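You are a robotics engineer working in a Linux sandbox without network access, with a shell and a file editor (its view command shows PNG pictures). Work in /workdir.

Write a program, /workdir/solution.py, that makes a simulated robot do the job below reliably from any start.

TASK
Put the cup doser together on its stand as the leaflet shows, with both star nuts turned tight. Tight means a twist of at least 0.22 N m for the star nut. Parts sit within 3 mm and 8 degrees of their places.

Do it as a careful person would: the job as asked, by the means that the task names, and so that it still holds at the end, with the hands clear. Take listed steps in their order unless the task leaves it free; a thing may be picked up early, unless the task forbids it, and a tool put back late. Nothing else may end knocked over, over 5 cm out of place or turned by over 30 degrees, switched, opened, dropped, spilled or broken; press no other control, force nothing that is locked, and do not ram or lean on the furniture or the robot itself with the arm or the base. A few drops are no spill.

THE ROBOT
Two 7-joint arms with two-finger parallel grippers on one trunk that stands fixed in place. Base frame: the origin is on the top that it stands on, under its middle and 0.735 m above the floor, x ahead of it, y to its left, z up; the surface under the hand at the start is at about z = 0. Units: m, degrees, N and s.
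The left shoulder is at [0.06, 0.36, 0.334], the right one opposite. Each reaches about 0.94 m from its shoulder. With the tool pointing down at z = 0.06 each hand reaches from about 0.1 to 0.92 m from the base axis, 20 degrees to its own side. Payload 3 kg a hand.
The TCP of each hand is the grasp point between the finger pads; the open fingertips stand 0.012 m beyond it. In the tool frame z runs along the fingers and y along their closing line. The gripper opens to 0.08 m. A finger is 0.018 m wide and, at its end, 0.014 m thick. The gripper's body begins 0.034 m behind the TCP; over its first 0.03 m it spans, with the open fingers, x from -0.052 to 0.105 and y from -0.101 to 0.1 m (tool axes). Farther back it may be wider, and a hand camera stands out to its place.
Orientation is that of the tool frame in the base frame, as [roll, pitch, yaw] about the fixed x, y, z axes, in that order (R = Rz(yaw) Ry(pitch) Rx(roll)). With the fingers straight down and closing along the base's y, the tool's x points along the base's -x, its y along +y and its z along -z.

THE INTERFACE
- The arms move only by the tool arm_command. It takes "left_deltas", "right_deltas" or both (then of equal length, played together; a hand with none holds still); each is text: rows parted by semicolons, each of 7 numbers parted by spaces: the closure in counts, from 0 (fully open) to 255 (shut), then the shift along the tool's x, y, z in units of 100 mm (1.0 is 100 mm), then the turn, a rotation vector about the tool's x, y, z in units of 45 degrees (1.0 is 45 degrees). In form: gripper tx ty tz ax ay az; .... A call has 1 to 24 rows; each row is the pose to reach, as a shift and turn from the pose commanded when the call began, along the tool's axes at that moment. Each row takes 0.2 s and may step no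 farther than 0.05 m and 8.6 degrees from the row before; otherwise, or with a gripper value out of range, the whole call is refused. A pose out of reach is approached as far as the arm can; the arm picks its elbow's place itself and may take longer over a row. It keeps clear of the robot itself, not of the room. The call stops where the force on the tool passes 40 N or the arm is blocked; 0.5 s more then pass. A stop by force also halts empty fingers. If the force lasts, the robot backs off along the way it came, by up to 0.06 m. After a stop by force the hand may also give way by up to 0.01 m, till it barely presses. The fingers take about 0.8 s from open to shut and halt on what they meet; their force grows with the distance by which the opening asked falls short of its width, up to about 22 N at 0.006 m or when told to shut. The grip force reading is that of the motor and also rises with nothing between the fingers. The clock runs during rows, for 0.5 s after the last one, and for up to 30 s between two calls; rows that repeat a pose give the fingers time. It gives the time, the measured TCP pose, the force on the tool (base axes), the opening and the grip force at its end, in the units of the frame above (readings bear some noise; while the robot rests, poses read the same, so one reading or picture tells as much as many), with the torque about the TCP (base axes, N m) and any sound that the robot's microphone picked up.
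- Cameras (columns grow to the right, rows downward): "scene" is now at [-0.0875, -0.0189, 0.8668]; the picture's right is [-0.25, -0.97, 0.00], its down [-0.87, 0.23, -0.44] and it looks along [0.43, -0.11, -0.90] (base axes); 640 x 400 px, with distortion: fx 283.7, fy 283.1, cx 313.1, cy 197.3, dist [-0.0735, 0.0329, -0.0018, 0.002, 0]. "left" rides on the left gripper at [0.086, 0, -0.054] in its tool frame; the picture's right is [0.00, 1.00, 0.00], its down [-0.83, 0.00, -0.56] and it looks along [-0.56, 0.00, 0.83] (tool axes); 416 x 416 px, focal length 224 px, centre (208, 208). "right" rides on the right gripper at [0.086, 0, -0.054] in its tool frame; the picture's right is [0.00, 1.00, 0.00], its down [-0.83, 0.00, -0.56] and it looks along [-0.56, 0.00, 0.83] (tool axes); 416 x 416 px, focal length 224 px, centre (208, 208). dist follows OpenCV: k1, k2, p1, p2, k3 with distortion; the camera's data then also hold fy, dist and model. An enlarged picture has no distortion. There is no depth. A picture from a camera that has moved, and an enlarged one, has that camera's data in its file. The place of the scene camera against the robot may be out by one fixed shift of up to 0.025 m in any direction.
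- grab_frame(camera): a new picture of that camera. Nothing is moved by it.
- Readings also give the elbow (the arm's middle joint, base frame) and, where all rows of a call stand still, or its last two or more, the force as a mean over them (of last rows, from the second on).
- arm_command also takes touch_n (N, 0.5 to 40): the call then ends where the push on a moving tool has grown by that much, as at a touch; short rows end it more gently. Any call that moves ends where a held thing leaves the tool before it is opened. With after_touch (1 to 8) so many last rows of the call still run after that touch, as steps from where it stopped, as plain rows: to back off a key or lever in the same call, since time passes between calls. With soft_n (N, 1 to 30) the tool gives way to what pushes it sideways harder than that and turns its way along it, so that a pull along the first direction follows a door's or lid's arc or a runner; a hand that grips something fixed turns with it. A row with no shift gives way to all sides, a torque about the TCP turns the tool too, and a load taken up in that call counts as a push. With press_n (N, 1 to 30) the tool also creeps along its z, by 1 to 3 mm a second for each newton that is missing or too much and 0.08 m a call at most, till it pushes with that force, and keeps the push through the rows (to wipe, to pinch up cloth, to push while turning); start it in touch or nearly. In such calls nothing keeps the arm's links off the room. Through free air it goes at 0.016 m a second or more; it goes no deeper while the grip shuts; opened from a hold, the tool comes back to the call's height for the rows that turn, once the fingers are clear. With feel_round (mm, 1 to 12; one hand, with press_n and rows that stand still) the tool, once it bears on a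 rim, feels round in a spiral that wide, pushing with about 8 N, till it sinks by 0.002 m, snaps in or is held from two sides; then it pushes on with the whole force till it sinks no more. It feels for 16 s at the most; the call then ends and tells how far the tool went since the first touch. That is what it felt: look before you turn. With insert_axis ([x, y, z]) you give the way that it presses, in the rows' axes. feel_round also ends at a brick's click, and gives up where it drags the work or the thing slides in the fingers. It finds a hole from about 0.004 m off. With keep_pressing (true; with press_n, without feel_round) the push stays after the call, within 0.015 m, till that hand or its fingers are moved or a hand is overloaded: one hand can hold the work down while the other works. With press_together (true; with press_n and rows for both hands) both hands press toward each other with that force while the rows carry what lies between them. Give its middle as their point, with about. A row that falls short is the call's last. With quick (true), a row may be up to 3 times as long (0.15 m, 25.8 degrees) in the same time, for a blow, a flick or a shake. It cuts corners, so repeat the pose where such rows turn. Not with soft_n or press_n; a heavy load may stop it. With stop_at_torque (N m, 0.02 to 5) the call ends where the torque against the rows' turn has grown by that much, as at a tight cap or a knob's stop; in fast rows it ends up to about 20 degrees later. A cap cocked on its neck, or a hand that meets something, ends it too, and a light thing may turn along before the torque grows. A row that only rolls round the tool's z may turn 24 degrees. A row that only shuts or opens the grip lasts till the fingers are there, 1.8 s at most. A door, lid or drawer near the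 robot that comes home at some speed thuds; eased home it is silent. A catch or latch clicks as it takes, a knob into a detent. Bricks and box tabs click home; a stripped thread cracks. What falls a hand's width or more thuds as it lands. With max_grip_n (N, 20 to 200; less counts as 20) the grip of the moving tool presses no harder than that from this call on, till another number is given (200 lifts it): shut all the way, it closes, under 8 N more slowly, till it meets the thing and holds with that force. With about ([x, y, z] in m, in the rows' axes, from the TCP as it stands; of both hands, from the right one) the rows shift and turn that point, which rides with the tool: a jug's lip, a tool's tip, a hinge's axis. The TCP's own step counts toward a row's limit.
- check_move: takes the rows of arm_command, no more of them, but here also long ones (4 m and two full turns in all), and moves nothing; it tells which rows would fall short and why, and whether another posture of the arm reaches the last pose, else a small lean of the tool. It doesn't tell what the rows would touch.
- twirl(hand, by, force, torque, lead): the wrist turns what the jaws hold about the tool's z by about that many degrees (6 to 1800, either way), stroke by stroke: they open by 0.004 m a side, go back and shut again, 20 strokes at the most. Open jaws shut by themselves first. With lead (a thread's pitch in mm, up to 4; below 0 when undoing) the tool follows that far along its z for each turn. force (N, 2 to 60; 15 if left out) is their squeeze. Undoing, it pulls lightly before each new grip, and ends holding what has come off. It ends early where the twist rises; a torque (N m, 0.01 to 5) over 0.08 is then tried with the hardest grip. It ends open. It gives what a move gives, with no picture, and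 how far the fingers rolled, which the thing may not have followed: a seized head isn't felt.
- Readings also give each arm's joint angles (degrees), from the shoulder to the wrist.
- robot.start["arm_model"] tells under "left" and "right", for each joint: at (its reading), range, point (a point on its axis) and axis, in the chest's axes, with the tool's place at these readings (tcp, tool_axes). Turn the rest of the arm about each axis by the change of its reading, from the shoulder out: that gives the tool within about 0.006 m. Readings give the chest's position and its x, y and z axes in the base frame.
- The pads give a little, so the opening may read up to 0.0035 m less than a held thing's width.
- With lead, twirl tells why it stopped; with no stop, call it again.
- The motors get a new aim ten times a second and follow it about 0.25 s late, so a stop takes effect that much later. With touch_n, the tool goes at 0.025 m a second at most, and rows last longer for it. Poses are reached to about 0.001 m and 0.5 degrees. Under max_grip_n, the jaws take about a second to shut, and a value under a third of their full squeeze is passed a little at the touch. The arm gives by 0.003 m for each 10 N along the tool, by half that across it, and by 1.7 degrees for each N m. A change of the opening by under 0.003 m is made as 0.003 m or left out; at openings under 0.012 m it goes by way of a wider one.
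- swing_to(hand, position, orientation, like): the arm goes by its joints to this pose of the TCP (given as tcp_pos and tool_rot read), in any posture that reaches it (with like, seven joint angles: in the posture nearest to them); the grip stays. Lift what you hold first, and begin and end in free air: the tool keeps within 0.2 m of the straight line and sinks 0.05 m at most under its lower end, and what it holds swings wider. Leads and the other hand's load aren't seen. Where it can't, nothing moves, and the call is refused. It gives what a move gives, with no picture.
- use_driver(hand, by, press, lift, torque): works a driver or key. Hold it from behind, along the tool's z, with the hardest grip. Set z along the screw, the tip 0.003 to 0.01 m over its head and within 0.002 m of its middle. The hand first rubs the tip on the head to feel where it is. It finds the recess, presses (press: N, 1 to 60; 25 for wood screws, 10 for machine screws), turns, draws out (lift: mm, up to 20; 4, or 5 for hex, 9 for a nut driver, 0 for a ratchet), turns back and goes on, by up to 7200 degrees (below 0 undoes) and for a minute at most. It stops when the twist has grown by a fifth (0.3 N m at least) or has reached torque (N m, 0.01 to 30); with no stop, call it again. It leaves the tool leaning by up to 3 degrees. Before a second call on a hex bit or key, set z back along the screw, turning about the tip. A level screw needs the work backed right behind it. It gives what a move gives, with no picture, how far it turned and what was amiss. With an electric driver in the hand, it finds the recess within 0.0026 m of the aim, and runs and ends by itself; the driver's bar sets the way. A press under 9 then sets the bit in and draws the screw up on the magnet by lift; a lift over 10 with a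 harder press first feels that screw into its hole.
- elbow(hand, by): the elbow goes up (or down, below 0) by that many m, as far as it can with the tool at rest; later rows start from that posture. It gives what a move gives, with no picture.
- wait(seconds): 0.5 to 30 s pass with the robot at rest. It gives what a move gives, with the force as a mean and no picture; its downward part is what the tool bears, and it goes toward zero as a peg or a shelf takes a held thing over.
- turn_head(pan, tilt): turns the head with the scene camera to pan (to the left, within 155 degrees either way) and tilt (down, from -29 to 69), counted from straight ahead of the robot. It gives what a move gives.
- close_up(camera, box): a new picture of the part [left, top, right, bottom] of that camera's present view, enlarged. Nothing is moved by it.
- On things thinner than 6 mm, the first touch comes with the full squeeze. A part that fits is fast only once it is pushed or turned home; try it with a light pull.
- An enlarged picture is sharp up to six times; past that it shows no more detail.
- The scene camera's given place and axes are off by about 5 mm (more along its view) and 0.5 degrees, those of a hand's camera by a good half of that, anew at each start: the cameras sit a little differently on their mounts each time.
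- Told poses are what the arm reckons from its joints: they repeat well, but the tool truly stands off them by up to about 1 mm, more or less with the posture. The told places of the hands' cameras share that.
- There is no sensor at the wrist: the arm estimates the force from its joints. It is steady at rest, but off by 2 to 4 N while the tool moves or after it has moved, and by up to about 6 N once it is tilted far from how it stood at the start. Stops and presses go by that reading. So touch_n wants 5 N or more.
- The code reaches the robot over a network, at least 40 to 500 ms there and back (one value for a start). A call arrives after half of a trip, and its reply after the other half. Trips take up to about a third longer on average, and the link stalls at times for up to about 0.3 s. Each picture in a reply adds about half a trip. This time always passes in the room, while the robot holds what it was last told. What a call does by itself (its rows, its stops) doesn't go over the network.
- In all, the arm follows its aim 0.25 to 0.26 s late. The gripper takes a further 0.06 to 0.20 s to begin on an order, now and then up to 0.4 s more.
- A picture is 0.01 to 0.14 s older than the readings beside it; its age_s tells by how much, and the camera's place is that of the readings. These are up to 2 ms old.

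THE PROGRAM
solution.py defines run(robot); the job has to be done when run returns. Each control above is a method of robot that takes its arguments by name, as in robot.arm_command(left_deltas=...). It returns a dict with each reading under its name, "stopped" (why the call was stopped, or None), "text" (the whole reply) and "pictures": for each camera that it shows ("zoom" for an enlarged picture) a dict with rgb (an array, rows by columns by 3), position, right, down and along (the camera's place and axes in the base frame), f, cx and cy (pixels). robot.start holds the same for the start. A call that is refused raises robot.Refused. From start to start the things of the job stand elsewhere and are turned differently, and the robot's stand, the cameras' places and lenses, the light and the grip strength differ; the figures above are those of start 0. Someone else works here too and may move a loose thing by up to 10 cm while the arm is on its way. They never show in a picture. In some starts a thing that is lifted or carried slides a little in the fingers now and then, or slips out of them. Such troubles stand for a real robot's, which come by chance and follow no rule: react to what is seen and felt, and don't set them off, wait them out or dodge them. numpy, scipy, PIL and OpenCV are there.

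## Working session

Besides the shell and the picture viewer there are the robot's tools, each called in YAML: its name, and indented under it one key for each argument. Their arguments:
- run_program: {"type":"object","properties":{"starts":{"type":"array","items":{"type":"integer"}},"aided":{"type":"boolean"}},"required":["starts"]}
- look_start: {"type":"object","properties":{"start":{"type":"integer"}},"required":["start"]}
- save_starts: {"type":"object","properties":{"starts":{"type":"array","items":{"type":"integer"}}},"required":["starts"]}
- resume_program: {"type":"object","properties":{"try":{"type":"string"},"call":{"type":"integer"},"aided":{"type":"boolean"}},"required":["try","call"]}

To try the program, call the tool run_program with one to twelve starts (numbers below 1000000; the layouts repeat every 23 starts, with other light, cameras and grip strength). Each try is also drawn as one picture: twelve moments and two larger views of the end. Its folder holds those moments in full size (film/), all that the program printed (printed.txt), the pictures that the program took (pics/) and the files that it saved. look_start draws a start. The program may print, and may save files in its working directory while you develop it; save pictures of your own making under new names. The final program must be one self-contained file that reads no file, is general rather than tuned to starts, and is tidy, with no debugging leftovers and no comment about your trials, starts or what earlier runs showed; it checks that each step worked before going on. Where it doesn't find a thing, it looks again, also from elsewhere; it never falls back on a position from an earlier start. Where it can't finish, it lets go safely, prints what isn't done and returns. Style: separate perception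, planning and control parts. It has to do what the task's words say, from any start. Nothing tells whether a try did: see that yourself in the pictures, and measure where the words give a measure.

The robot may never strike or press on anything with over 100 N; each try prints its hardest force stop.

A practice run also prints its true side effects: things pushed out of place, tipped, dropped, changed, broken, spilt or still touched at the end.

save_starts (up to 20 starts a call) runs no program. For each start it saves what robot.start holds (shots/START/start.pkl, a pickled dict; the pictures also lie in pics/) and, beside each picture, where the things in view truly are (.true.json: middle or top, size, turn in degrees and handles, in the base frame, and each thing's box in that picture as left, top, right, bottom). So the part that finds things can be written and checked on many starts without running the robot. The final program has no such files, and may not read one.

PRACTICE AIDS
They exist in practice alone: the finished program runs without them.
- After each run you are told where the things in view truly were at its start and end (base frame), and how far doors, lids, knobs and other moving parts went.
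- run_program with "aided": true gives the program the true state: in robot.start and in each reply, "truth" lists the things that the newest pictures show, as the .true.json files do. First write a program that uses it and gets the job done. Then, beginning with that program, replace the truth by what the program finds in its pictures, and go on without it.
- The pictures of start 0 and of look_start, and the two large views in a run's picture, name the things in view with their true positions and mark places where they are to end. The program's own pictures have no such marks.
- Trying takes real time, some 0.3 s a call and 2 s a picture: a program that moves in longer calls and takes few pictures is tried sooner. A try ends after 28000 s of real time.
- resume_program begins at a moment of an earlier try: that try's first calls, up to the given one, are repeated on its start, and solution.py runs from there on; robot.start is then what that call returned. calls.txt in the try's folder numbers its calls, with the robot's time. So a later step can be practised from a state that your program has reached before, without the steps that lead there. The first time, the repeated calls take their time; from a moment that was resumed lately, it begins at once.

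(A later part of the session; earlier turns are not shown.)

```bash
cd /workdir && cat src/p2_perception.py
```

```text
# --------------------------------------------------------------------------------------
# Perception
# --------------------------------------------------------------------------------------

class Picture:
    """A picture without distortion, with its camera's pose in the base frame."""

    def __init__(self, rgb, pose, focal, centre):
        self.rgb, self.pose, self.focal, self.centre = rgb, pose, focal, np.array(centre)
        self.size = np.array(rgb.shape[1::-1])
        self.smooth = cv2.GaussianBlur(rgb.astype(np.float32), (0, 0), 0.8)
        dx, dy = (cv2.Sobel(self.smooth, cv2.CV_32F, *order, scale=1 / 8) for order in ((1, 0), (0, 1)))
        energy = (dx * dx + dy * dy).sum(2)
        self.noise = max(1.0, 1.5 * np.sqrt(np.median(energy)))
        # Edge direction as a doubled angle, so that the sign of the contrast does not matter.
        self.field = (((dx * dx - dy * dy).sum(2) + 2j * (dx * dy).sum(2))
                      / (energy + (2.5 * self.noise) ** 2)).astype(np.complex64)

    @classmethod
    def from_reply(cls, data):
        axes = Rotation.from_matrix(np.c_[data['right'], data['down'], data['along']]).as_matrix()
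        return cls(np.asarray(data['rgb']), make_pose(data['position'], axes), data['f'],
                   (data['cx'] - 0.5, data['cy'] - 0.5))

    @property
    def eye(self):
        return self.pose[:3, 3]

    def seen_from(self, pose):
        picture = copy.copy(self)
        picture.pose = pose
        return picture

    def reduced(self, point, pixel):
        """This picture, made coarser if a pixel covers less than `pixel` at the point."""
        scale = self.pixel_size(point) / pixel
        if scale > 0.8:
            return self
        rgb = cv2.resize(self.rgb, None, fx=scale, fy=scale, interpolation=cv2.INTER_AREA)
        return Picture(rgb, self.pose, self.focal * scale, (self.centre + 0.5) * scale - 0.5)

    def pixel_size(self, point):
        return max((point - self.eye) @ self.pose[:3, 2], 0.02) / self.focal

    def project(self, points):
        local = apply(inverse(self.pose), points)
        return self.centre + self.focal * local[..., :2] / np.maximum(local[..., 2:], 1e-3)

    def contains(self, pixels, border=2):
        return np.all((pixels > border) & (pixels < self.size - 1 - border), axis=-1)

    def on_plane(self, pixel, z):
        """Where a pixel's ray meets a level plane."""
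        ray = self.pose[:3, :3] @ np.r_[(pixel - self.centre) / self.focal, 1]
        return self.eye + ray * (z - self.eye[2]) / min(ray[2], -1e-3)

    def normals(self, points, directions):
        along = self.project(points + 0.1 * MM * directions) - self.project(points)
        return np.c_[along[:, 1], -along[:, 0]] / (np.hypot(*along.T)[:, None] + 1e-12)

    def unhidden(self, points, bodies, grow=0.5 * MM):
        free = self.contains(self.project(points))
        for body in bodies:
            if free.any():
                local = inverse(body.pose)
                free[free] = ~body.shape.hides(apply(local, points[free]), apply(local, self.eye), grow)
        return free

    def edges(self, body, others=()):
        """The edge points of a body that show, their directions, and their share of all that face the camera."""
        eye = apply(inverse(body.pose), self.eye)
        points, directions = body.shape.edges(eye)
        facing = ~body.shape.hides(points, eye, -0.3 * MM)
        points, directions = apply(body.pose, points[facing]), directions[facing] @ body.pose[:3, :3].T
        free = self.unhidden(points, others)
        return points[free], directions[free], free.mean()

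    def masks(self):
        """For each colour, how well each pixel has it. Glare may be brass or orange."""
        hue, saturation, value = cv2.split(cv2.cvtColor(self.smooth / 255, cv2.COLOR_RGB2HSV))
        green = (hue > 80) & (hue < 185) & (saturation > 0.12) & (value > 0.15)
        level, tint = (np.median(value[green]), np.median(saturation[green])) if green.mean() > 0.02 else (0.5, 0.25)
        strong = (saturation > 0.4) & (value > 0.12)
        dark = (value < 0.62 * level) & ~(strong & ~green)
        glare = 0.4 * ((value > 0.97) & (saturation < 0.45) & ~green)
        masks = {'red': strong & ((hue < 12) | (hue > 340)), 'blue': (saturation > 0.3) & (hue > 195) & (hue < 250),
                 'orange': np.maximum(strong & (hue >= 10) & (hue < 35), glare),
                 'brass': np.maximum(strong & (hue >= 33) & (hue < 75), glare),
                 'dark': dark, 'grey': dark | (saturation < 0.65 * tint),
                 'pale': (saturation < 0.25) & (value > 0.6 * level) & ~(green & (value < 1.2 * level))}
        return {colour: mask.astype(np.float32) for colour, mask in masks.items()}

    def silhouette(self, body):
        region = np.zeros(self.rgb.shape[:2], np.uint8)
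        for block in body.shape.blocks:
            pixels = np.clip(self.project(apply(body.pose, block.surface)), -4000, 4000)
            cv2.fillConvexPoly(region, cv2.convexHull(np.round(pixels).astype(np.int32)), 1)
        return region > 0

    def colour_share(self, body):
        """How much of the area that a part covers has its colour."""
        region = self.silhouette(body)
        return self.masks[body.kind.colour][region].mean() if region.any() else 0.0


def sample(image, pixels):
    pixels = pixels.astype(np.float32)
    return cv2.remap(image, pixels[..., 0], pixels[..., 1], cv2.INTER_LINEAR, borderMode=cv2.BORDER_REPLICATE)


def edge_offsets(picture, pixels, normals, reach):
    """Offsets and strengths of the colour steps that lie across each edge point, within `reach` pixels."""
    steps = np.arange(-reach - 1, reach + 1.01, 0.5)
    across = pixels[:, None] + normals[:, None] * steps[:, None]
    along = np.c_[-normals[:, 1], normals[:, 0]][:, None]
    rows = [sample(picture.smooth, across + k * along) for k in (-1, 0, 1)]
    profile = sum(rows) / 3
    slope = np.linalg.norm(profile[:, 2:] - profile[:, :-2], axis=2)
    drift = np.linalg.norm(rows[2] - rows[0], axis=2)[:, 2:-2] / 2
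    before, here, after = slope[:, :-2], slope[:, 1:-1], slope[:, 2:]
    peak = (here >= before) & (here > after) & (here > 1.2 * picture.noise) & (drift < 0.6 * here)
    offsets = steps[2:-2] + 0.25 * (before - after) / np.minimum(before - 2 * here + after, -1e-6)
    return np.where(peak, offsets, 0), peak * here ** 2 / (here ** 2 + (3 * picture.noise) ** 2)


@dataclass
class Match:
    picture: Picture
    body: Body
    support: float    # how well the picture's edges bear out the model's, from 0 to 1
    shown: float      # the share of the model's edges that is in view

    def colour(self):
        return self.picture.colour_share(self.body)

    @property
    def sure(self):
        return self.support > 0.72 - 0.3 * self.shown and self.shown > 0.3 and self.colour > self.body.kind.share

    @property
    def merit(self):
        return self.support * min(1, 0.4 + self.shown) + 0.3 * min(self.colour, 0.5)


@dataclass
class Play:
    """How far a pose may be from the one expected: along and about the given axes, at a pivot."""
    along: tuple
    about: tuple
    axes: np.ndarray = None
    pivot: np.ndarray = None


def fit(picture, body, play, others=(), expected=None, reach=2 * MM):
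    """Moves a body, within its play about the expected pose, until its edges lie on the picture's."""
    expected = body.pose if expected is None else expected
    axes = np.eye(3) if play.axes is None else play.axes
    pivot = apply(inverse(expected), apply(expected, body.shape.middle) if play.pivot is None else play.pivot)
    # The last unknown is the model's scale, as blur makes outlines look a little larger or smaller.
    stiffness = 1 / np.r_[play.along, play.about, 0.1 * MM / body.shape.radius] ** 2
    pixel = picture.pixel_size(body.middle)
    tolerance, noise = max(0.9, 0.35 * MM / pixel), max(1.0, 0.4 * MM / pixel)
    pose, scale, support, shown = body.pose, 0.0, 0.0, 0.0
    for width in (max(2.5, reach / pixel), max(2.5, reach / pixel / 2), max(2, 2 * tolerance)):
        points, directions, shown = picture.edges(body.moved(pose), others)
        if len(points) < 12:
            return Match(picture, body.moved(pose), 0.0, 0.0)
        local, normals = apply(inverse(pose), points) - pivot, picture.normals(points, directions)
        origin = picture.project(apply(pose, pivot + local * (1 + scale)))
        offsets, strengths = edge_offsets(picture, origin, normals, width)
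        for window in np.geomspace(width, max(tolerance, width / 3), 4):
            centre = apply(pose, pivot)
            arms = local @ pose[:3, :3].T * (1 + scale)
            pixels = picture.project(centre + arms)
            gaps = offsets - ((pixels - origin) * normals).sum(1)[:, None]
            weights = strengths / (1 + (gaps / window) ** 2) ** 2
            nearest = np.arange(len(gaps)), weights.argmax(1)
            gaps, weights = gaps[nearest], weights[nearest]
            depth = (centre + arms - picture.eye) @ picture.pose[:3, 2]
            gradient = (np.c_[picture.focal * normals, -((pixels - picture.centre) * normals).sum(1)]
                        @ picture.pose[:3, :3].T / depth[:, None])
            jacobian = np.c_[gradient @ axes, np.radians(np.cross(arms, gradient)) @ axes, (gradient * arms).sum(1)]
            error = np.r_[(centre - apply(expected, pivot)) @ axes, rotation_vector(pose @ inverse(expected)) @ axes, scale]
            weighted = jacobian.T * weights / noise ** 2
            step = np.linalg.solve(weighted @ jacobian + np.diag(stiffness), weighted @ gaps - stiffness * error)
            pose = make_pose(centre + axes @ step[:3], spin(axes @ step[3:6])) @ shift(*-centre) @ pose
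            scale += step[6]
        support = (strengths * np.exp(-0.5 * ((offsets - (jacobian @ step + ((pixels - origin) * normals).sum(1))[:, None])
                                              / tolerance) ** 2)).max(1).mean()
    return Match(picture, body.moved(pose), support, shown)


def sweep(picture, body, reach, others=()):
    """Slides a body's edges over the picture by up to `reach` pixels; gives the score of each shift."""
    points, directions, _ = picture.edges(body, others)
    scores = np.zeros((2 * reach + 1,) * 2, np.float32)
    if len(points) < 12:
        return scores
    chosen = np.linspace(0, len(points) - 1, min(len(points), 110)).astype(int)
    points, normals = points[chosen], picture.normals(points[chosen], directions[chosen])
    field = np.pad(picture.field, reach)
    for (u, v), wanted in zip(np.round(picture.project(points)).astype(int), (normals @ [1, -1j]) ** 2):
        scores += (field[v:v + 2 * reach + 1, u:u + 2 * reach + 1] * np.complex64(wanted)).real
    return scores / len(points)


def best_shifts(picture, body, reach, least, others=()):
    """The level shifts of a body at which its edges match best, as (score, body) pairs."""
    scores = sweep(picture, body, reach, others)
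    peaks = np.argwhere((scores >= cv2.dilate(scores, np.ones((9, 9)))) & (scores > least))
    middle = body.middle
    return [(scores[v, u], body.moved(shift(*picture.on_plane(picture.project(middle) + (u - reach, v - reach), middle[2])
                                            - middle) @ body.pose)) for v, u in peaks]


ON_TABLE = Play((0.02, 0.02, 1.5 * MM), (0.3, 0.3, 20))
UNDER_HAND = Play((0.02, 0.02, 0.5 * MM), (0.2, 0.2, 20))


def rest_poses(kind, tilt):
    """The poses at the origin in which a part with that tilt looks different."""
    repeats = 1 if tilt % 180 else kind.symmetry
    yaws = np.arange(0, 360 / repeats, np.degrees(3.5 * MM / kind.shape.radius)) if repeats else [0]
    return [grounded(kind, turn(z=yaw) @ turn(y=tilt)) for yaw in yaws]


def anywhere(place, slack):
    return np.hypot(place[0] - 0.1, max(abs(place[1]) - 0.36, 0)) < 0.9 + slack and place[0] > -0.15 - slack


def search(picture, kind, rests, wanted=anywhere, others=(), cell=0.07, play=ON_TABLE):
    """Looks all over a picture for a kind of thing in any of its rest poses, at places that are `wanted`."""
    reach = max(8, int(cell * picture.focal))
    colour = cv2.integral(picture.masks[kind.colour])
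    found = []
    for pixel in itertools.product(*(np.arange(reach, size + reach, 2 * reach) for size in picture.size)):
        pixel = np.minimum(pixel, picture.size - reach)
        place = picture.on_plane(pixel, apply(rests[0], kind.shape.middle)[2])
        extent = kind.shape.radius / picture.pixel_size(place)
        (u0, v0), (u1, v1) = np.clip([pixel - reach - extent / 2, pixel + reach + extent / 2], 0, picture.size).astype(int)
        coloured = colour[v1, u1] - colour[v0, u1] - colour[v1, u0] + colour[v0, u0]
        if coloured < 0.08 * extent ** 2 or not wanted(place, 1.5 * cell * np.linalg.norm(place - picture.eye)):
            continue
        for rest in rests:
            middle = apply(rest, kind.shape.middle)
            body = part_at(kind, shift(*picture.on_plane(pixel, middle[2]) - middle) @ rest)
            found += best_shifts(picture, body, reach, 0.27)
    matches, tried = [], []
    for _, body in sorted(found, key=lambda pair: -pair[0]):
        crowded = sum(np.linalg.norm(body.middle - middle) < kind.shape.radius / 2 for middle in tried) >= 3
        if not crowded and wanted(body.middle, 0) and picture.colour_share(body) > 0.7 * kind.share:
            tried.append(body.middle)
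            matches.append(fit(picture, body, play, others))
    return [match for match in matches if match.sure]


def overlap(a, b):
    """Whether two bodies claim the same room."""
    distance = np.linalg.norm(a.middle - b.middle)
    if distance > a.shape.radius + b.shape.radius:
        return False
    return distance < min(a.shape.radius, b.shape.radius) / 2 or any(
        one.shape.distance(apply(inverse(one.pose), np.vstack([other.surface, other.middle])), 0) < -3 * MM
        for one, other in ((a, b), (b, a)))


def explained(match, body):
    """Whether a match claims the room of a body, or much of the same part of the picture."""
    if np.linalg.norm(match.body.middle - body.middle) > 0.1 + body.shape.radius:
        return False
    return overlap(match.body, body) or match.picture.silhouette(body)[match.picture.silhouette(match.body)].mean() > 0.4


def best_apart(matches, taken=()):
    """Keeps, of the matches that exclude each other, the one that is best borne out."""
    kept = []
    for match in sorted(matches, key=lambda match: -match.merit):
        if not (any(overlap(match.body, body) for body in taken) or any(explained(match, other.body) for other in kept)):
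            kept.append(match)
    return kept


def find_parts(pictures, others, kinds, tumbled=False):
    return best_apart([match for picture in pictures for kind in kinds for tilt in (kind.tumbles if tumbled else [0])
                       for match in search(picture, kind, rest_poses(kind, tilt), others=others)], others)


def locate(picture, body, play, others=(), reach=0.015):
    """Finds a body that is expected within `reach` of its pose."""
    coarse = picture.reduced(body.middle, 0.6 * MM)
    shifts = best_shifts(coarse, body, int(reach / coarse.pixel_size(body.middle)) + 1, 0.15, others)
    starts = [body] + [start for _, start in sorted(shifts, key=lambda pair: -pair[0])[:3]
                       if np.linalg.norm(start.middle - body.middle) > 1.5 * MM]
    return max((fit(picture, start, play, others) for start in starts), key=lambda match: match.support)


def find_stand(overview):
    """Finds the stand by its round pad, then by the whole of it."""
    pads = best_apart(search(overview, Kind('pad', Shape(STAND.blocks[1]), 'pale', 0.4), [np.eye(4)]))
    matches = []
    for pad in pads[:6]:
        turned = [Body(STAND, shift(*pad.body.pose[:3, 3]) @ turn(z=angle)) for angle in range(0, 360, 3)]
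        best = max(turned, key=lambda body: sweep(overview, body, 1).max())
        matches.append(fit(overview, best, Play((0.02, 0.02, 0.01), (0.3, 0.3, 20))))
    return max((match for match in matches if match.support > 0.45), key=lambda match: match.support, default=None)


def find_leaflets(overview):
    rests = [turn(z=angle) @ LEAFLET_SLOPE for angle in range(-40, 41, 4)]
    matches = search(overview, Kind('leaflet', LEAFLET, 'pale', 0.7), rests, play=Play((0.05, 0.05, 0.005), (1, 1, 20)))
    return [match.body for match in best_apart(matches) if match.support > 0.5]


def calibrate(views, stand):
    """From matches of the stand seen from several sides: how the camera sits on its mount, and the stand's pose."""
    samples = []
    for view in views:
        points, directions, _ = view.picture.edges(view.body)
        samples.append((view.picture, apply(inverse(view.body.pose), points), view.picture.project(points),
                        view.picture.normals(points, directions)))

    def unpack(x):
        return (make_pose(x[:3] * MM, spin(x[3:6])),
                make_pose(stand.pose[:3, 3] * (1, 1, 0) + x[6:9] * MM, spin(x[9:12]) @ spin([0, 0, heading(stand.pose)])))

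    def residuals(x):
        mount, pose = unpack(x)
        gaps = [((picture.project(apply(picture.pose @ inverse(picture.pose @ mount) @ pose, points)) - pixels)
                 * normals).sum(1) for picture, points, pixels, normals in samples]
        return np.concatenate(gaps + [x / (3, 3, 4, 0.4, 0.4, 0.4, 50, 50, 0.05, 0.03, 0.03, 20)])

    mount, pose = unpack(least_squares(residuals, np.zeros(12)).x)
    return mount, stand.moved(pose)
```

```bash
cd /workdir && cat src/p3_planning.py
```

```text
# --------------------------------------------------------------------------------------
# Planning
# --------------------------------------------------------------------------------------

CAMERA = np.array([0.086, 0, -0.054])       # a hand's camera and its line of sight, in the tool frame
SIGHT = np.array([-0.5624, 0, 0.8269])
FINGERTIP = 12 * MM                         # beyond the TCP
RELEASE = 3 * MM                            # how far each finger opens to let go
FIRST_TURN = 240                            # of a nut, before the fingers let go of it
PARKED = np.array([-90, 5, 0, 95, 0, 80, 0.0])


def about_z(angles):
    cos, sin, zero = np.cos(angles), np.sin(angles), np.zeros_like(angles)
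    return np.stack([cos, -sin, zero, sin, cos, zero, zero, zero, zero + 1], -1).reshape(*np.shape(angles), 3, 3)


def about_y(angles):
    cos, sin, zero = np.cos(angles), np.sin(angles), np.zeros_like(angles)
    return np.stack([cos, zero, sin, zero, zero + 1, zero, -sin, zero, cos], -1).reshape(*np.shape(angles), 3, 3)


def pointing_down(yaw, tilt=0.0):
    """A tool orientation. With no yaw its camera is on the robot's side; tilt lowers the camera."""
    return turn(z=yaw) @ turn(y=180 - tilt)


class Chain:
    """The kinematics of one arm; the left arm mirrors the right one."""
    LOW = np.array([-164, -99, -164, 6, -164, -33, -209.0])
    HIGH = np.array([164, 99, 164, 174, 164, 179, 119.0])
    UPPER_ARM, FOREARM, HAND = np.array([[0.0825, 0, 0.316], [-0.0825, 0, 0.384], [-0.088, 0, 0.207]])

    def __init__(self, side):
        mirror = 1 if side == 'right' else -1
        self.shoulder = np.array([0.06, -0.36 * mirror, 0.334])
        self.signs = np.array([mirror, 1] * 3 + [mirror])

    def forward(self, joints):
        """The tool's pose, and points along the middle of the arm."""
        q = np.radians(joints * self.signs)
        upper = about_z(q[0]) @ about_y(q[1]) @ about_z(q[2])
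        fore = upper @ about_y(q[3])
        hand = fore @ about_z(q[4]) @ about_y(q[5])
        elbow = self.shoulder + upper @ self.UPPER_ARM
        wrist = elbow + fore @ self.FOREARM
        links = np.vstack([elbow, np.linspace(elbow + fore[:, 0] * self.FOREARM[0], wrist, 6)])
        return make_pose(wrist + hand @ self.HAND, hand @ about_z(q[6])), links

    def postures(self, pose):
        """Joint angles that reach a pose clear of the mast, for many angles of the last joint."""
        q7 = np.radians(np.arange(self.LOW[6], self.HIGH[6], 1.5)) * self.signs[6]
        hand = pose[:3, :3] @ about_z(-q7)
        reach = pose[:3, 3] - hand @ self.HAND - self.shoulder
        a, b = np.linalg.norm(self.UPPER_ARM), np.linalg.norm(self.FOREARM)
        bend = np.arcsin(self.UPPER_ARM[0] / a) - np.arcsin(self.FOREARM[0] / b)
        local = np.einsum('nji,nj->ni', hand, reach)
        found = []
        with np.errstate(invalid='ignore'):
            q4 = np.arccos(((reach ** 2).sum(1) - a * a - b * b) / (2 * a * b)) + bend
            fore = self.UPPER_ARM @ about_y(q4) + self.FOREARM
            spread = np.arccos(fore[:, 2] / np.hypot(local[:, 0], local[:, 2]))
            for q6 in np.arctan2(-local[:, 0], local[:, 2]) + [spread, -spread]:
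                turned = np.einsum('nij,nj->ni', about_y(q6), local)
                q5 = np.arctan2(fore[:, 1], fore[:, 0]) - np.arctan2(turned[:, 1], turned[:, 0])
                upper = hand @ about_y(-q6) @ about_z(-q5) @ about_y(-q4)
                forearm = self.shoulder + np.linspace(upper @ self.UPPER_ARM, reach, 7)
                clear = np.hypot(forearm[..., 0] - mast_x(forearm[..., 2]), forearm[..., 1]).min(0) > 0.115
                found += [np.c_[np.arctan2(k * upper[:, 1, 2], k * upper[:, 0, 2]), k * np.arccos(upper[:, 2, 2]),
                                np.arctan2(k * upper[:, 2, 1], -k * upper[:, 2, 0]), q4, q5, q6, q7][clear]
                          for k in (1, -1)]
            joints = np.degrees(np.vstack(found)) * self.signs
            joints[:, :6] = (joints[:, :6] + 180) % 360 - 180
            return joints[(self.slack(joints) > 3) & (np.abs(joints[:, [2, 4]]).max(1) < 100)]

    def swing(self, start, end, step, angle):
        """The tool's poses after the start of a swing by the joints, easing in and out."""
        poses = [self.forward(joints)[0] for joints in np.linspace(start, end, 25)]
        rows = np.cumsum([0] + [max(np.divide(apart(a, b), (step, angle))) + 1e-6 for a, b in zip(poses, poses[1:])])
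        speeds = np.r_[0.3, 0.65, np.ones(max(0, int(np.ceil(rows[-1] - 1.9)))), 0.65, 0.3]
        shares = np.interp(np.cumsum(speeds) / speeds.sum() * rows[-1], rows, np.linspace(0, 1, 25))
        return [self.forward(start + share * (end - start))[0] for share in shares]

    def slack(self, joints):
        return np.minimum(joints - self.LOW, self.HIGH - joints).min(-1)

    def strain(self, joints):
        """How awkward a posture is: near a joint's limit, twisted or stretched."""
        return (0.3 * np.maximum(15 - self.slack(joints), 0) + 0.1 * np.maximum(55 - joints[..., 3], 0)
                + np.abs(joints - (0, 0, 0, 0, 0, 0, -45)) @ (0.006, 0, 0.02, 0, 0.02, 0, 0.006))

    def posture(self, pose, near=None):
        """The least awkward posture that reaches a pose, or one near to a given posture."""
        options = self.postures(pose)
        if not len(options):
            return None
        cost = self.strain(options) + (0 if near is None else 0.1 * np.linalg.norm(options - near, axis=1))
        return options[cost.argmin()]

    def follow(self, poses):
        """Postures for poses in a row, with no jump between them."""
        joints = []
        for pose in poses:
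            posture = self.posture(pose, *joints[-1:])
            if posture is None or (joints and np.abs(posture - joints[-1]).max() > 45):
                return None
            joints.append(posture)
        return np.array(joints)


class Space:
    """The table and everything on it that an arm has to keep clear of."""

    def __init__(self, bodies):
        self.tree = cKDTree(np.vstack([body.surface for body in bodies]))

    def gap(self, body, limit=0.015):
        near = self.tree.data[self.tree.query_ball_point(body.middle, body.shape.radius + limit)]
        return body.shape.distance(apply(inverse(body.pose), near), limit)

    def tool_gap(self, tool, riders, limit=0.015):
        """The least gap around the bodies that ride with the tool, which are given in its frame."""
        return min(self.gap(rider.moved(tool @ rider.pose), limit) for rider in riders)

    def arm_gap(self, chain, joints):
        """The least gap around an arm's links, also to the shoulder of the other arm as it is parked."""
        tool, links = chain.forward(joints)
        wrist = apply(tool, [(0, 0.07, -0.09), (0, -0.07, -0.09), (0, 0, -0.16), (0, 0, -0.22), (0, 0, -0.28)])
        offsets = np.vstack([links, wrist]) - chain.shoulder * (1, -1, 1)
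        offsets[:, 0] -= np.clip(offsets[:, 0], -0.105, 0.105)
        return min(self.tree.query(links)[0].min() - 0.075, links[:, 2].min() - 0.08,
                   np.linalg.norm(offsets, axis=1).min() - 0.126)


def hand_at(opening, pose=np.eye(4)):
    return Body(hand_shape(round(opening, 3)), pose)


@dataclass
class Approach:
    """A straight way in through `poses`, begun in `posture`."""
    side: str
    poses: list
    posture: np.ndarray
    cost: float


def approach(side, space, poses, cost=0.0):
    chain = Chain(side)
    joints = chain.follow(poses) if cost < np.inf else None
    if joints is None or min(space.arm_gap(chain, posture) for posture in joints) < 0:
        return None
    return Approach(side, poses, joints[0], cost + chain.strain(joints).max())


def cheapest(options):
    return min((option for option in options if option), key=lambda option: option.cost, default=None)


def tightness(gap):
    """The cost of passing something at a small gap."""
    return 25 * (max(0.0, 1 - gap / 0.015)) ** 2


def way_gap(space, poses, riders):
    """The least gap on the way through poses, tried from its far end, where it is tightest."""
    way = poses[:1] + [pose for a, b in zip(poses, poses[1:]) for pose in between(a, b, 0.03, 15)]
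    gap = np.inf
    for pose in reversed(way):
        gap = min(gap, space.tool_gap(pose, riders))
        if gap < 0:
            break
    return gap


def clearance(chain, space, joints, riders):
    tool = chain.forward(joints)[0]
    lowest = min(apply(tool, rider.surface)[:, 2].min() for rider in riders)
    return min(space.tool_gap(tool, riders, 0.03), space.arm_gap(chain, joints) + 0.02, lowest - 0.01)


def detours(a, halfway, b):
    """Lists of poses to go by between two others, each with how far along the way it lies; the shortest first."""
    straight = make_pose((a[:3, 3] + b[:3, 3]) / 2, halfway[:3, :3])
    yield []
    for rise in (0.03, 0.07, 0.12, 0.2):
        up = shift(z=rise)
        first, last = (0, up @ a), (1, up @ b)
        middles = [(0.5, up @ halfway), (0.5, up @ straight)]
        yield from ([middles[0]], [middles[1]], [first], [last], [first, last], [first, middles[1], last])
        for angle in range(0, 360, 60):
            aside = shift(*0.1 * unit(angle), rise)
            yield from ([(0.5, aside @ straight)], [(0, aside @ a)], [(1, aside @ b)], [first, (0.5, aside @ straight), last])


def route(chain, space, start, end, riders):
    """Postures to swing through from one posture to another, over or around whatever is in the way."""
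    ends = [(chain.forward(joints)[0], clearance(chain, space, joints, riders) - 3 * MM) for joints in (start, end)]

    def clear(first, second, margin):
        count = int(np.abs(second - first) @ (0.6, 0.6, 0.4, 0.5, 0.25, 0.25, 0.12) / 1.3) + 2
        for share in sorted(np.linspace(0, 1, count), key=lambda share: abs(share - 0.5)):
            joints = first + share * (second - first)
            tool = chain.forward(joints)[0]
            needed = min(margin, *(gap + 0.12 * apart(tool, pose)[0] for pose, gap in ends))
            if clearance(chain, space, joints, riders) < needed:
                return False
        return True

    for margin in (0.025, 0.012):
        for detour in detours(ends[0][0], chain.forward((start + end) / 2)[0], ends[1][0]):
            stops = [start, *(chain.posture(pose, start + share * (end - start)) for share, pose in detour), end]
            if all(stop is not None for stop in stops) and all(clear(*pair, margin) for pair in zip(stops, stops[1:])):
                return stops[1:]
    return None


def hidden_share(points, tool, bodies):
    """How much of the points the bodies hide from the camera of a tool at that pose."""
    eye = apply(tool, CAMERA)
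    return np.any([body.shape.hides(apply(inverse(body.pose), points), apply(inverse(body.pose), eye), 0)
                   for body in bodies], axis=0).mean()


def viewpoints(space, point, distance, bodies):
    """The clear poses from which a hand's camera sees the table around a point, with their costs."""
    around = point + at_height(0.06 * unit(np.arange(0, 360, 45)), 0)
    found = []
    for yaw, tilt in itertools.product(range(0, 360, 30), (-20, 0, 15)):
        tool = pointing_down(yaw, tilt)
        tool = shift(*point - apply(tool, CAMERA + distance * SIGHT)) @ tool
        if space.tool_gap(tool, [hand_at(0.08)], 0.04) > 0.035:
            found.append((10 * hidden_share(around, tool, bodies) + 0.03 * abs(tilt + 15), tool))
    return found


@dataclass
class Grip:
    """A way to take a part: the poses above it, just over it and around it."""
    poses: list
    width: float
    opening: float
    cost: float


def grips(part, space, tilts=(0,)):
    """The clear ways to take a part from above."""
    kind, tipped = part.kind, lean(part.pose)
    lying, inverted = 45 < tipped < 135, tipped >= 135
    yaws = (0, 180) if lying or kind is SCRAPER else range(0, 360, 30 if kind is NUT else 15)
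    width = 2 * kind.shape.blocks[0].outline.radius if inverted else kind.width
    facing = turn(z=heading(part.pose @ turn(y=-tipped)))
    found = []
    for yaw, tilt in itertools.product(yaws, tilts):
        for play, overlap, cost in ((7 * MM, kind.overlap, 0), (4 * MM, kind.overlap, 4), (4 * MM, 5.5 * MM, 8)):
            centre = apply(part.pose, (0, 0, overlap / 2 if inverted else kind.shape.height - overlap / 2))
            tool = shift(*centre) @ facing @ pointing_down(yaw, tilt) @ shift(z=overlap / 2 - FINGERTIP)
            hand = hand_at(width + 2 * play)
            rise = max(0, 2 * MM - apply(tool, hand.surface)[:, 2].min())
            tool = shift(z=rise) @ tool
            near = tool @ shift(z=-overlap - 0.012 - 0.0003 * abs(tilt) - lying * width / 3)
            above = near @ shift(z=-max(0.05, 0.115 - near[2, 3]))
            gap = way_gap(space, [above, near, tool], [hand]) if rise < 3 * MM else 0
            if gap > 3 * MM and hand.shape.distance(apply(inverse(tool), part.surface), 1) > 2 * MM:
                left_over = lean(standing(part.moved(inverse(tool) @ part.pose))) if tipped > 45 else 0
                found.append(Grip([above, near, tool], width, width + 2 * play,
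                                  cost + tightness(gap) + 0.1 * abs(tilt) + left_over))
                break
    return found


def standing(load):
    """The pose, as near to upright as the hand allows, in which its load can be stood on the table."""
    hand = hand_at(load.kind.width + 0.014)
    needed = np.degrees(np.arctan2(-load.pose[0, 2], -load.pose[2, 2]))
    for tilt in np.linspace(np.clip(needed, -56, 56), 0, 20):
        pose = grounded(load.kind, pointing_down(0, tilt) @ load.pose)
        if apply(pose @ inverse(load.pose), hand.surface)[:, 2].min() > 1.5 * MM:
            break
    return shift(*-pose[:2, 3]) @ pose


def fittings(seat, place, space, held):
    """The clear ways to bring a part, held at `held` in the tool's frame, to its place.

    Each is a cost and the tool's poses above the stand, at the mouth of the seat, and as far down as the hand can go;
    for a nut, those of its first turn follow.
    """
    kind = seat.kind
    hand = hand_at(kind.width + 2 * RELEASE)
    found = []
    for yaw in headings_alike(kind):
        seated = place @ turn(z=yaw) @ inverse(held)
        for short in np.arange(0, seat.depth - 0.012, 0.002):
            gap = space.tool_gap(shift(z=short) @ seated, [hand])
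            if gap > 2.5 * MM:
                poses = [shift(z=z) @ seated for z in (0.145 - place[2, 3], seat.depth + 3 * MM, short)]
                if kind is NUT:
                    poses += [poses[1] @ turn(z=angle) for angle in range(30, FIRST_TURN + 1, 30)]
                gap = way_gap(space, poses, [hand])
                if gap > 2.5 * MM:
                    found.append((tightness(gap) + 1000 * short, poses))
                break
    return found


def headings_alike(kind):
    return np.arange(0, 360, 360 / kind.symmetry if kind.symmetry and kind is not NUT else 15)
```

```bash
cd /workdir && cat src/p4_control.py src/dev_tail.py
```

```text
# --------------------------------------------------------------------------------------
# Control
# --------------------------------------------------------------------------------------

class Setback(Exception):
    """A step did not work; the job draws back, looks again and takes another run at it."""


class Slip(Setback):
    """A part has left the fingers."""

    def __init__(self, kind):
        super().__init__(f'the {kind.name} slipped out of the fingers')
        self.kind = kind


class Lost(Setback):
    """A part is nowhere to be seen."""


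class Link:
    """The robot, with its latest readings."""

    def __init__(self, robot):
        self.robot, self.readings = robot, robot.start

    def call(self, control, **arguments):
        try:
            reply = getattr(self.robot, control)(**arguments)
        except self.robot.Refused as refusal:
            raise Setback(f'{control} was refused: {refusal}') from refusal
        if 'left_tcp_pos' in reply:
            self.readings = reply
        return reply

    def close_up(self, camera, box):
        reply = self.call('close_up', camera=camera, box=[int(side) for side in box])
        return Picture.from_reply(reply['pictures']['zoom'])


def closure_for(opening):
    return int(np.clip(round(255 * (1 - opening / 0.08)), 0, 255))


class Arm:
    VIEW, FOCAL = 416, 224
    ROWS = 22

    def __init__(self, link, side):
        self.link, self.side, self.chain = link, side, Chain(side)
        self.closure = closure_for(self.width)
        self.commanded = self.pose      # rows count from this pose
        self.mount = None               # how the camera truly sits, once that has been measured
        self.load = None                # the part between the fingers, in the tool frame
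        self.shut_width = 0.0

    def reading(self, name):
        return self.link.readings[f'{self.side}_{name}']

    @property
    def pose(self):
        return make_pose(self.reading('tcp_pos'), Rotation.from_euler('xyz', self.reading('tool_rot'), True).as_matrix())

    @property
    def height(self):
        return self.reading('tcp_pos')[2]

    @property
    def stopped(self):
        return bool(self.link.readings.get('stopped'))

    @property
    def joints(self):
        return np.array(self.reading('joint angles'))

    @property
    def width(self):
        return self.reading('width')

    @property
    def parked(self):
        return apart(self.pose, self.chain.forward(PARKED)[0])[0] < 0.03

    @property
    def riders(self):
        return [hand_at(self.width)] + ([self.load] if self.load else [])

    @property
    def carried(self):
        return self.load.moved(self.pose @ self.load.pose)

    @property
    def fingers(self):
        """What of the hand can hide things from its own camera."""
        return Body(Shape(*hand_at(self.width).shape.blocks[:7]), self.pose)

    def act(self, control, **arguments):
        """A control that finds its own way, after which the tool is commanded to where it stands."""
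        reply = self.link.call(control, hand=self.side, **arguments)
        self.commanded = self.pose
        return reply

    def rows(self, poses, **options):
        """Plays poses, one to a row. Tells whether the tool got to the last without being stopped."""
        start = inverse(self.commanded)
        steps = [np.r_[(start @ pose)[:3, 3] / 0.1, rotation_vector(start @ pose) / 45] for pose in poses]
        text = ';'.join(f'{self.closure} ' + ' '.join(f'{number:.5f}' for number in step) for step in steps)
        self.link.call('arm_command', **{f'{self.side}_deltas': text}, **options)
        arrived = not self.stopped and close(self.pose, poses[-1], 6 * MM, 2.5)
        self.commanded = blend(poses[-1], self.pose, 0.3) if arrived else self.pose
        self.check_load()
        return arrived

    def follow(self, way, **options):
        """Plays any number of poses, catching up where the tool falls a little short. Tells whether it got through."""
        for first in range(0, len(way), self.ROWS):
            part = way[first:first + self.ROWS]
            goal = part[-1]
            if not self.rows(part + [goal], **options):
                if self.stopped or not close(self.pose, goal, 0.04, 10):
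                    return False
                if not self.rows(between(self.pose, goal, 0.01, 3) + [goal], **options):
                    return False
        return True

    def move(self, *poses, step=0.02, **options):
        """Goes along straight lines through the poses. Tells whether it got there."""
        return self.follow([pose for a, b in zip([self.commanded, *poses], poses) for pose in between(a, b, step, 7)],
                           **options)

    def go(self, *poses, step=0.02, **options):
        if not self.move(*poses, step=step, **options):
            raise Setback(f'the {self.side} hand was stopped on its way')

    def rise_to(self, level):
        self.go(at_level(self.commanded, level))

    def settle(self, pose):
        """Goes to a nearby pose as exactly as the arm can."""
        for _ in range(3):
            if not close(self.pose, pose, 0.35 * MM, 0.4):
                self.go(pose, step=0.01)

    def push_down(self, level, step, force, sway_about=None):
        """Lowers the tool toward a level until it meets a force, and leaves it resting there.

        With `sway_about`, it also turns to and fro about that pose's z axis.
        """
        drop = self.commanded[2, 3] - level
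        way = between(self.commanded, shift(z=-drop) @ self.commanded, max(step, drop / self.ROWS), 7)
        if sway_about is not None:
            way = [sway_about @ turn(z=2 * np.sin(row * np.pi / 4)) @ inverse(sway_about) @ pose
                   for row, pose in enumerate(way)]
        self.rows(way + way[-1:], touch_n=force)
        if not self.stopped and self.height > level + 2 * MM:
            self.commanded = way[-1]
            self.rows([at_level(way[-1], self.height)] * 2)

    def feel_way_in(self):
        """Presses the load down on a rim and feels round until it sinks."""
        self.rows([self.commanded] * 3, press_n=8, feel_round=3, insert_axis=(-self.pose[2, :3]).tolist())
        self.commanded = self.pose

    def start_thread(self, degrees):
        """Turns the load clockwise on a stud without letting go. Tells whether a light pull then finds it caught."""
        start = self.commanded
        self.rows([start @ turn(z=angle) for angle in np.arange(0, degrees + 1, 15)], press_n=5)
        resting = self.commanded = at_level(start @ turn(z=degrees), self.height)
        self.rows([shift(z=rise * MM) @ resting for rise in (2, 4, 6, 8, 8)])
        caught = self.height < resting[2, 3] + 2.5 * MM
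        self.commanded = shift(z=8 * MM) @ resting
        self.rows([shift(z=2 * MM) @ resting] * 2)
        return caught

    def swing(self, stops):
        """Takes the tool along the path of a swing by the joints through the stops."""
        way = [pose for start, end in zip([self.joints, *stops], stops) for pose in self.chain.swing(start, end, 0.04, 7.5)]
        if not self.follow(way):
            raise Setback(f'the {self.side} arm was stopped on its way')
        if np.linalg.norm(self.chain.forward(self.joints)[1][0] - self.chain.forward(stops[-1])[1][0]) > 0.12:
            self.straighten(stops[-1])

    def straighten(self, posture):
        """Brings the elbow back to where a posture has it, with the tool in its place."""
        with contextlib.suppress(Setback):
            self.act('swing_to', position=self.reading('tcp_pos'), orientation=self.reading('tool_rot'),
                     like=posture.tolist())
        self.check_load()

    def open(self, opening):
        self.load = None
        if self.closure != closure_for(opening):
            self.closure = closure_for(opening)
            self.rows([self.commanded])

    def shut(self):
        self.closure = 255
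        self.rows([self.commanded])
        self.shut_width = self.width

    def check_load(self):
        if self.load and self.width < self.shut_width - 0.009:
            kind, self.load = self.load.kind, None
            raise Slip(kind)

    def look(self, points=None):
        """A picture from the hand's camera, enlarged to the given points."""
        box = [0, 0, self.VIEW, self.VIEW]
        if points is not None:
            offsets = apply(inverse(self.pose), points) - CAMERA
            pixels = (self.VIEW / 2 + self.FOCAL * offsets @ np.c_[(0, 1, 0), np.cross(SIGHT, (0, 1, 0))]
                      / np.maximum(offsets @ SIGHT, 0.01)[:, None])
            half = np.clip(np.ptp(pixels, axis=0).max() / 2 + 14, 45, self.VIEW / 2)
            middle = np.clip((pixels.min(0) + pixels.max(0)) / 2, half, self.VIEW - half)
            corner = np.round(middle - half)
            box = [*corner, *np.minimum(corner + int(2 * half), self.VIEW)]
        picture = self.link.close_up(self.side, box)
        # The camera is placed by the tool's reading, so that what it sees is in the frame in which the arm moves.
        pose = make_pose(apply(self.pose, CAMERA), picture.pose[:3, :3])
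        return picture.seen_from(pose if self.mount is None else pose @ self.mount)

    def twirl(self, degrees, lead, torque):
        self.load = None
        reply = self.act('twirl', by=degrees, lead=lead, torque=torque)
        self.closure = closure_for(self.width)
        return reply


class Head:
    VIEWS = [(0, 65), (-15, 60), (15, 60), (0, 50)]     # pan and tilt
    SIZE, TILE = np.array([640, 400]), np.array([213, 133])

    def __init__(self, link):
        self.link, self.views = link, itertools.cycle(self.VIEWS)
        self.error = np.eye(4)      # from the told place of the camera to its true one

    def turn_to_next_view(self):
        pan, tilt = next(self.views)
        self.link.call('turn_head', pan=pan, tilt=tilt)

    def overview(self):
        return self.link.close_up('scene', (0, 0, *self.SIZE))

    def close_up(self, pixel):
        corner = np.clip(np.round(pixel - self.TILE / 2), 0, self.SIZE - self.TILE)
        return self.link.close_up('scene', (*corner, *corner + self.TILE))

    def tiles(self):
        pictures = [self.close_up(np.array([u, v])) for v in (141, 236) for u in (136, 258, 380, 502)]
        return [picture.seen_from(self.error @ picture.pose) for picture in pictures]


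# ---- development only ----
import pickle, time, traceback, sys, builtins
np.set_printoptions(precision=4, suppress=True, linewidth=200)
LOG = dict(pics=[], fits=[], calls=[], stocks=[])
T0 = time.time(); LIMIT = 3300; _OUT = []; _NOTES = []
def _p(*a): _OUT.append(' '.join(map(str, (f'[{len(LOG["calls"])}]', *a))))
def print(*a, **k):
    _p('>>', *a)
    if not str(a[0]).startswith('CONFIRM'): _NOTES.append(_OUT[-1])
class TimeUp(Exception): pass
_call = Link.call
def call(self, control, **a):
    if self.readings['t'] > LIMIT + self.robot.start.get('t', 0): raise TimeUp()
    try: r = _call(self, control, **a)
    except Setback as e: _p('REFUSED', e, {k: np.round(v, 3) if isinstance(v, list) else v for k, v in a.items() if 'deltas' not in k}); raise
    keep = {k: v for k, v in r.items() if k != 'pictures'}
    LOG['calls'].append((control, a, keep))
    opts = {k: v for k, v in a.items() if not k.endswith('deltas')}
    extra = {k: v for k, v in keep.items() if not k.startswith(('left_', 'right_', 'chest', 'head', 'text', 'stopped', 'left joints', 'right joints', 'truth', 'stops so far'))}
    extra.pop('stops so far', None)
    if control == 'twirl' or 'press_n' in a or (r.get('stopped') and not ('touch_n' in a and 'as much as was asked' in r['stopped'] and sys._getframe(2).f_code.co_name == 'push_down')) or 'stop_at_torque' in a:
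        side = a.get('hand') or ('left' if 'left_deltas' in a else 'right')
        _p('  call', control, side, {k: v for k, v in opts.items() if k not in ('position', 'orientation', 'like', 'insert_axis', 'hand')}, 'stopped:', str(r.get('stopped')).split('; the commanded')[0], r.get(side + '_tcp_pos'), 'F', r.get(side + '_ft_force'), 'T', r.get(side + '_wrist_torque'), 'w', r.get(side + '_width'), extra)
    elif set(extra) - {'t'} and control != 'close_up': _p('  extra', extra)
    return r
Link.call = call
def _keep(self, cam, p):
    p.index = len(LOG['pics'])
    LOG['pics'].append(dict(cam=cam, call=len(LOG['calls']), jpg=cv2.imencode('.png', p.rgb)[1], pose=p.pose, focal=p.focal, centre=p.centre))
    return p
_look, _tiles, _ov = Arm.look, Head.tiles, Head.overview
Arm.look = lambda self, *a: _keep(self, self.side, _look(self, *a))
Head.tiles = lambda self: [_keep(self, 'scene', p) for p in _tiles(self)]
Head.overview = lambda self: _keep(self, 'scene', _ov(self))
def _name(b):
    return b.kind.name if b.kind else 'stand' if b.shape is STAND else 'leaflet' if b.shape is LEAFLET else 'trunk' if b.shape is TRUNK else ('fingers', 2 * (b.shape.blocks[0].outline.centre[1] - b.shape.blocks[0].outline.halves[1]))
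def _wrap(name):
    f = globals()[name]
    def g(picture, body, play, others=(), *a, **k):
        m = f(picture, body, play, others, *a, **k)
        caller = sys._getframe(1).f_code.co_name
        if caller not in ('search', 'find_stand', '<genexpr>', '<listcomp>') and hasattr(picture, 'index'):
            d = (m.body.pose[:3, 3] - body.pose[:3, 3]) * 1000; rv = rotation_vector(m.body.pose @ inverse(body.pose))
            LOG['fits'].append(dict(pic=picture.index, caller=caller, how=name, name=_name(body), start=body.pose.copy(), pose=m.body.pose.copy(), support=m.support, play=vars(play), others=[(_name(o), o.pose.copy()) for o in others]))
            _p(f'  {name} p{picture.index} {caller} {_name(body)} sup {m.support:.2f} shown {m.shown:.2f}' + (f' col {m.colour:.2f}' if body.kind else ''), 'd', d.round(2), 'r', rv.round(2))
        return m
    globals()[name] = g
_wrap('fit'); _wrap('locate')
def _trace(cls, name, show):
    f = getattr(cls, name)
    def g(self, *a, **k):
        _p(name, show(self, *a), f't={self.link.readings["t"]} real={time.time() - T0:.0f} cpu={time.process_time():.0f}')
        return f(self, *a, **k)
    setattr(cls, name, g)
def _desc(b): return f'{b.kind.name} {b.middle[:2].round(3).tolist()}' + (f' lean {lean(b.pose):.0f}' if lean(b.pose) > 1 else '')
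_trace(Job, 'fit_part', lambda s, seat: f'==== {SEATS.index(seat)} {seat.kind.name}')
_trace(Job, 'grip', lambda s, arm, pick: f'{arm.side} {_desc(pick.part)} cost {pick.cost:.1f} tilt {180 - lean(pick.grip.poses[-1]):.0f} q {arm.joints}')
_trace(Job, 'relocate', lambda s, part, seat: _desc(part))
_trace(Job, 'put_down', lambda s, arm, seat: '')
_trace(Job, 'take_stock', lambda s: '')
_trace(Job, 'line_up', lambda s, arm, seat: f'{arm.side} w {arm.width} held {arm.load.pose[:3, 3] * 1000}')
_hos = Job.height_over_seat
def height_over_seat(self, arm, seat):
    h = _hos(self, arm, seat); _p('HEIGHT', seat.kind.name, h and round(h * 1000, 1), 'tcp', arm.height); return h
Job.height_over_seat = height_over_seat
_pd = Arm.push_down
def push_down(self, level, step, force, sway_about=None):
    _pd(self, level, step, force, sway_about); _p('  pushed', force, 'sway' if sway_about is not None else '', 'to', round(level * 1000, 1), 'at', round(self.height * 1000, 1), 'F', self.reading('ft_force'))
Arm.push_down = push_down
_st = Arm.start_thread
def start_thread(self, d):
    r = _st(self, d); _p('  caught', r, [(c[2][self.side + '_tcp_pos'][2], c[2][self.side + '_ft_force'][2]) for c in LOG['calls'][-4:]]); return r
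Arm.start_thread = start_thread
_trace(Job, 'slide_home', lambda s, p: f'seated {p.seated * 1000:.1f} short {p.short * 1000:.1f}')
_trace(Job, 'screw_on', lambda s, p: f'seated {p.seated * 1000:.1f} q {p.arm.joints} held {p.arm.load.pose[:3, 3] * 1000}')
_disc = Workplace.discover
def discover(self, pictures, *a, **k):
    n = len(self.loose); before = [(_name(b), b.pose.copy()) for b in self.bodies()]; missing = [k_.name for k_ in self.missing()]; _disc(self, pictures, *a, **k)
    LOG['stocks'].append(dict(pics=[p.index for p in pictures], before=before, missing=missing, found=[(b.kind.name, b.pose.copy()) for b in self.loose[n:]]))
    _p('  discover', [p.index for p in pictures], [_desc(b) for b in self.loose[n:]], 'missing', [k.name for k in self.missing()])
Workplace.discover = discover
_sw = Arm.swing
def swing(self, stops):
    try: _sw(self, stops)
    finally: _p('  swung', self.side, len(stops), self.joints, 'dq', (self.joints - stops[-1]).round(), 'elbow off %.3f' % np.linalg.norm(self.chain.forward(self.joints)[1][0] - self.chain.forward(stops[-1])[1][0]), 'err %.4f %.2f' % apart(self.pose, self.chain.forward(stops[-1])[0]))
Arm.swing = swing
_route = route
def route(chain, space, start, end, riders):
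    t = time.process_time(); r = _route(chain, space, start, end, riders)
    if r is None or time.process_time() - t > 3:
        _p('  ROUTE', r is not None, round(time.process_time() - t, 1), start, end, [round(clearance(chain, space, q, riders), 4) for q in (start, end)])
    return r
_cal = calibrate
def calibrate(views, stand):
    m, s = _cal(views, stand); _p('calibrated', m[:3, 3] * 1000, rotation_vector(m), s.pose[:3, 3], heading(s.pose)); return m, s
_KN = {k.name: k for k in KINDS}
STATES = {}
_fp = Job.fit_part
def fit_part(self, seat):
    w = self.workplace
    STATES[len(LOG['calls'])] = dict(t=self.link.readings['t'], seat=SEATS.index(seat), stand=w.stand.pose.copy(), leaflets=[l.pose.copy() for l in w.leaflets], loose=[(b.kind.name, b.pose.copy()) for b in w.loose],
        fitted={SEATS.index(s): p.copy() for s, p in w.fitted.items()}, ground=list(w.ground), mounts={s: a.mount for s, a in self.arms.items()}, error=self.head.error, stale=w.stale,
        loads={s: (a.load.kind.name, a.load.pose.copy(), a.shut_width) for s, a in self.arms.items() if a.load}, joints={s: a.joints for s, a in self.arms.items()})
    if seat not in w.fitted or self.placing: _fp(self, seat)
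Job.fit_part = fit_part
def _restore(self, S):
    w = self.workplace
    w.stand = Body(STAND, S['stand']); w.leaflets = [Body(LEAFLET, p) for p in S['leaflets']]; w.loose = [part_at(_KN[n], p) for n, p in S['loose']]
    w.fitted = {SEATS[i]: p for i, p in S['fitted'].items()}; w.ground = S['ground']; self.head.error = S['error']; w.stale = S['stale']
    for s, a in self.arms.items(): a.mount = S['mounts'][s]
    for s, (n, p, width) in S['loads'].items(): a = self.arms[s]; a.load = part_at(_KN[n], p); a.shut_width = width; a.closure = 255
_run = run
def run(robot):
    if robot.start.get('t', 1) > 0:
        S = pickle.load(open('/workdir/resume.pkl', 'rb'))
        if 'left_tcp_pos' not in robot.start: robot.start = robot.wait(seconds=0.5)
        Job.survey = lambda self: _restore(self, S); Job.clear_ahead = lambda self: None
    try: _run(robot)
    except TimeUp: print('TIME UP')
    except Exception: print(traceback.format_exc()[-700:])
    finally:
        LOG['states'] = STATES
        pickle.dump(LOG, open('log.pkl', 'wb')); _p('END real', round(time.time() - T0), 'cpu', round(time.process_time()))
        open('dev.txt', 'w').write('\n'.join(_OUT) + '\n'); builtins.print('\n'.join(n[:700] for n in _NOTES[-4:]), len(_NOTES), _OUT[-1])
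```

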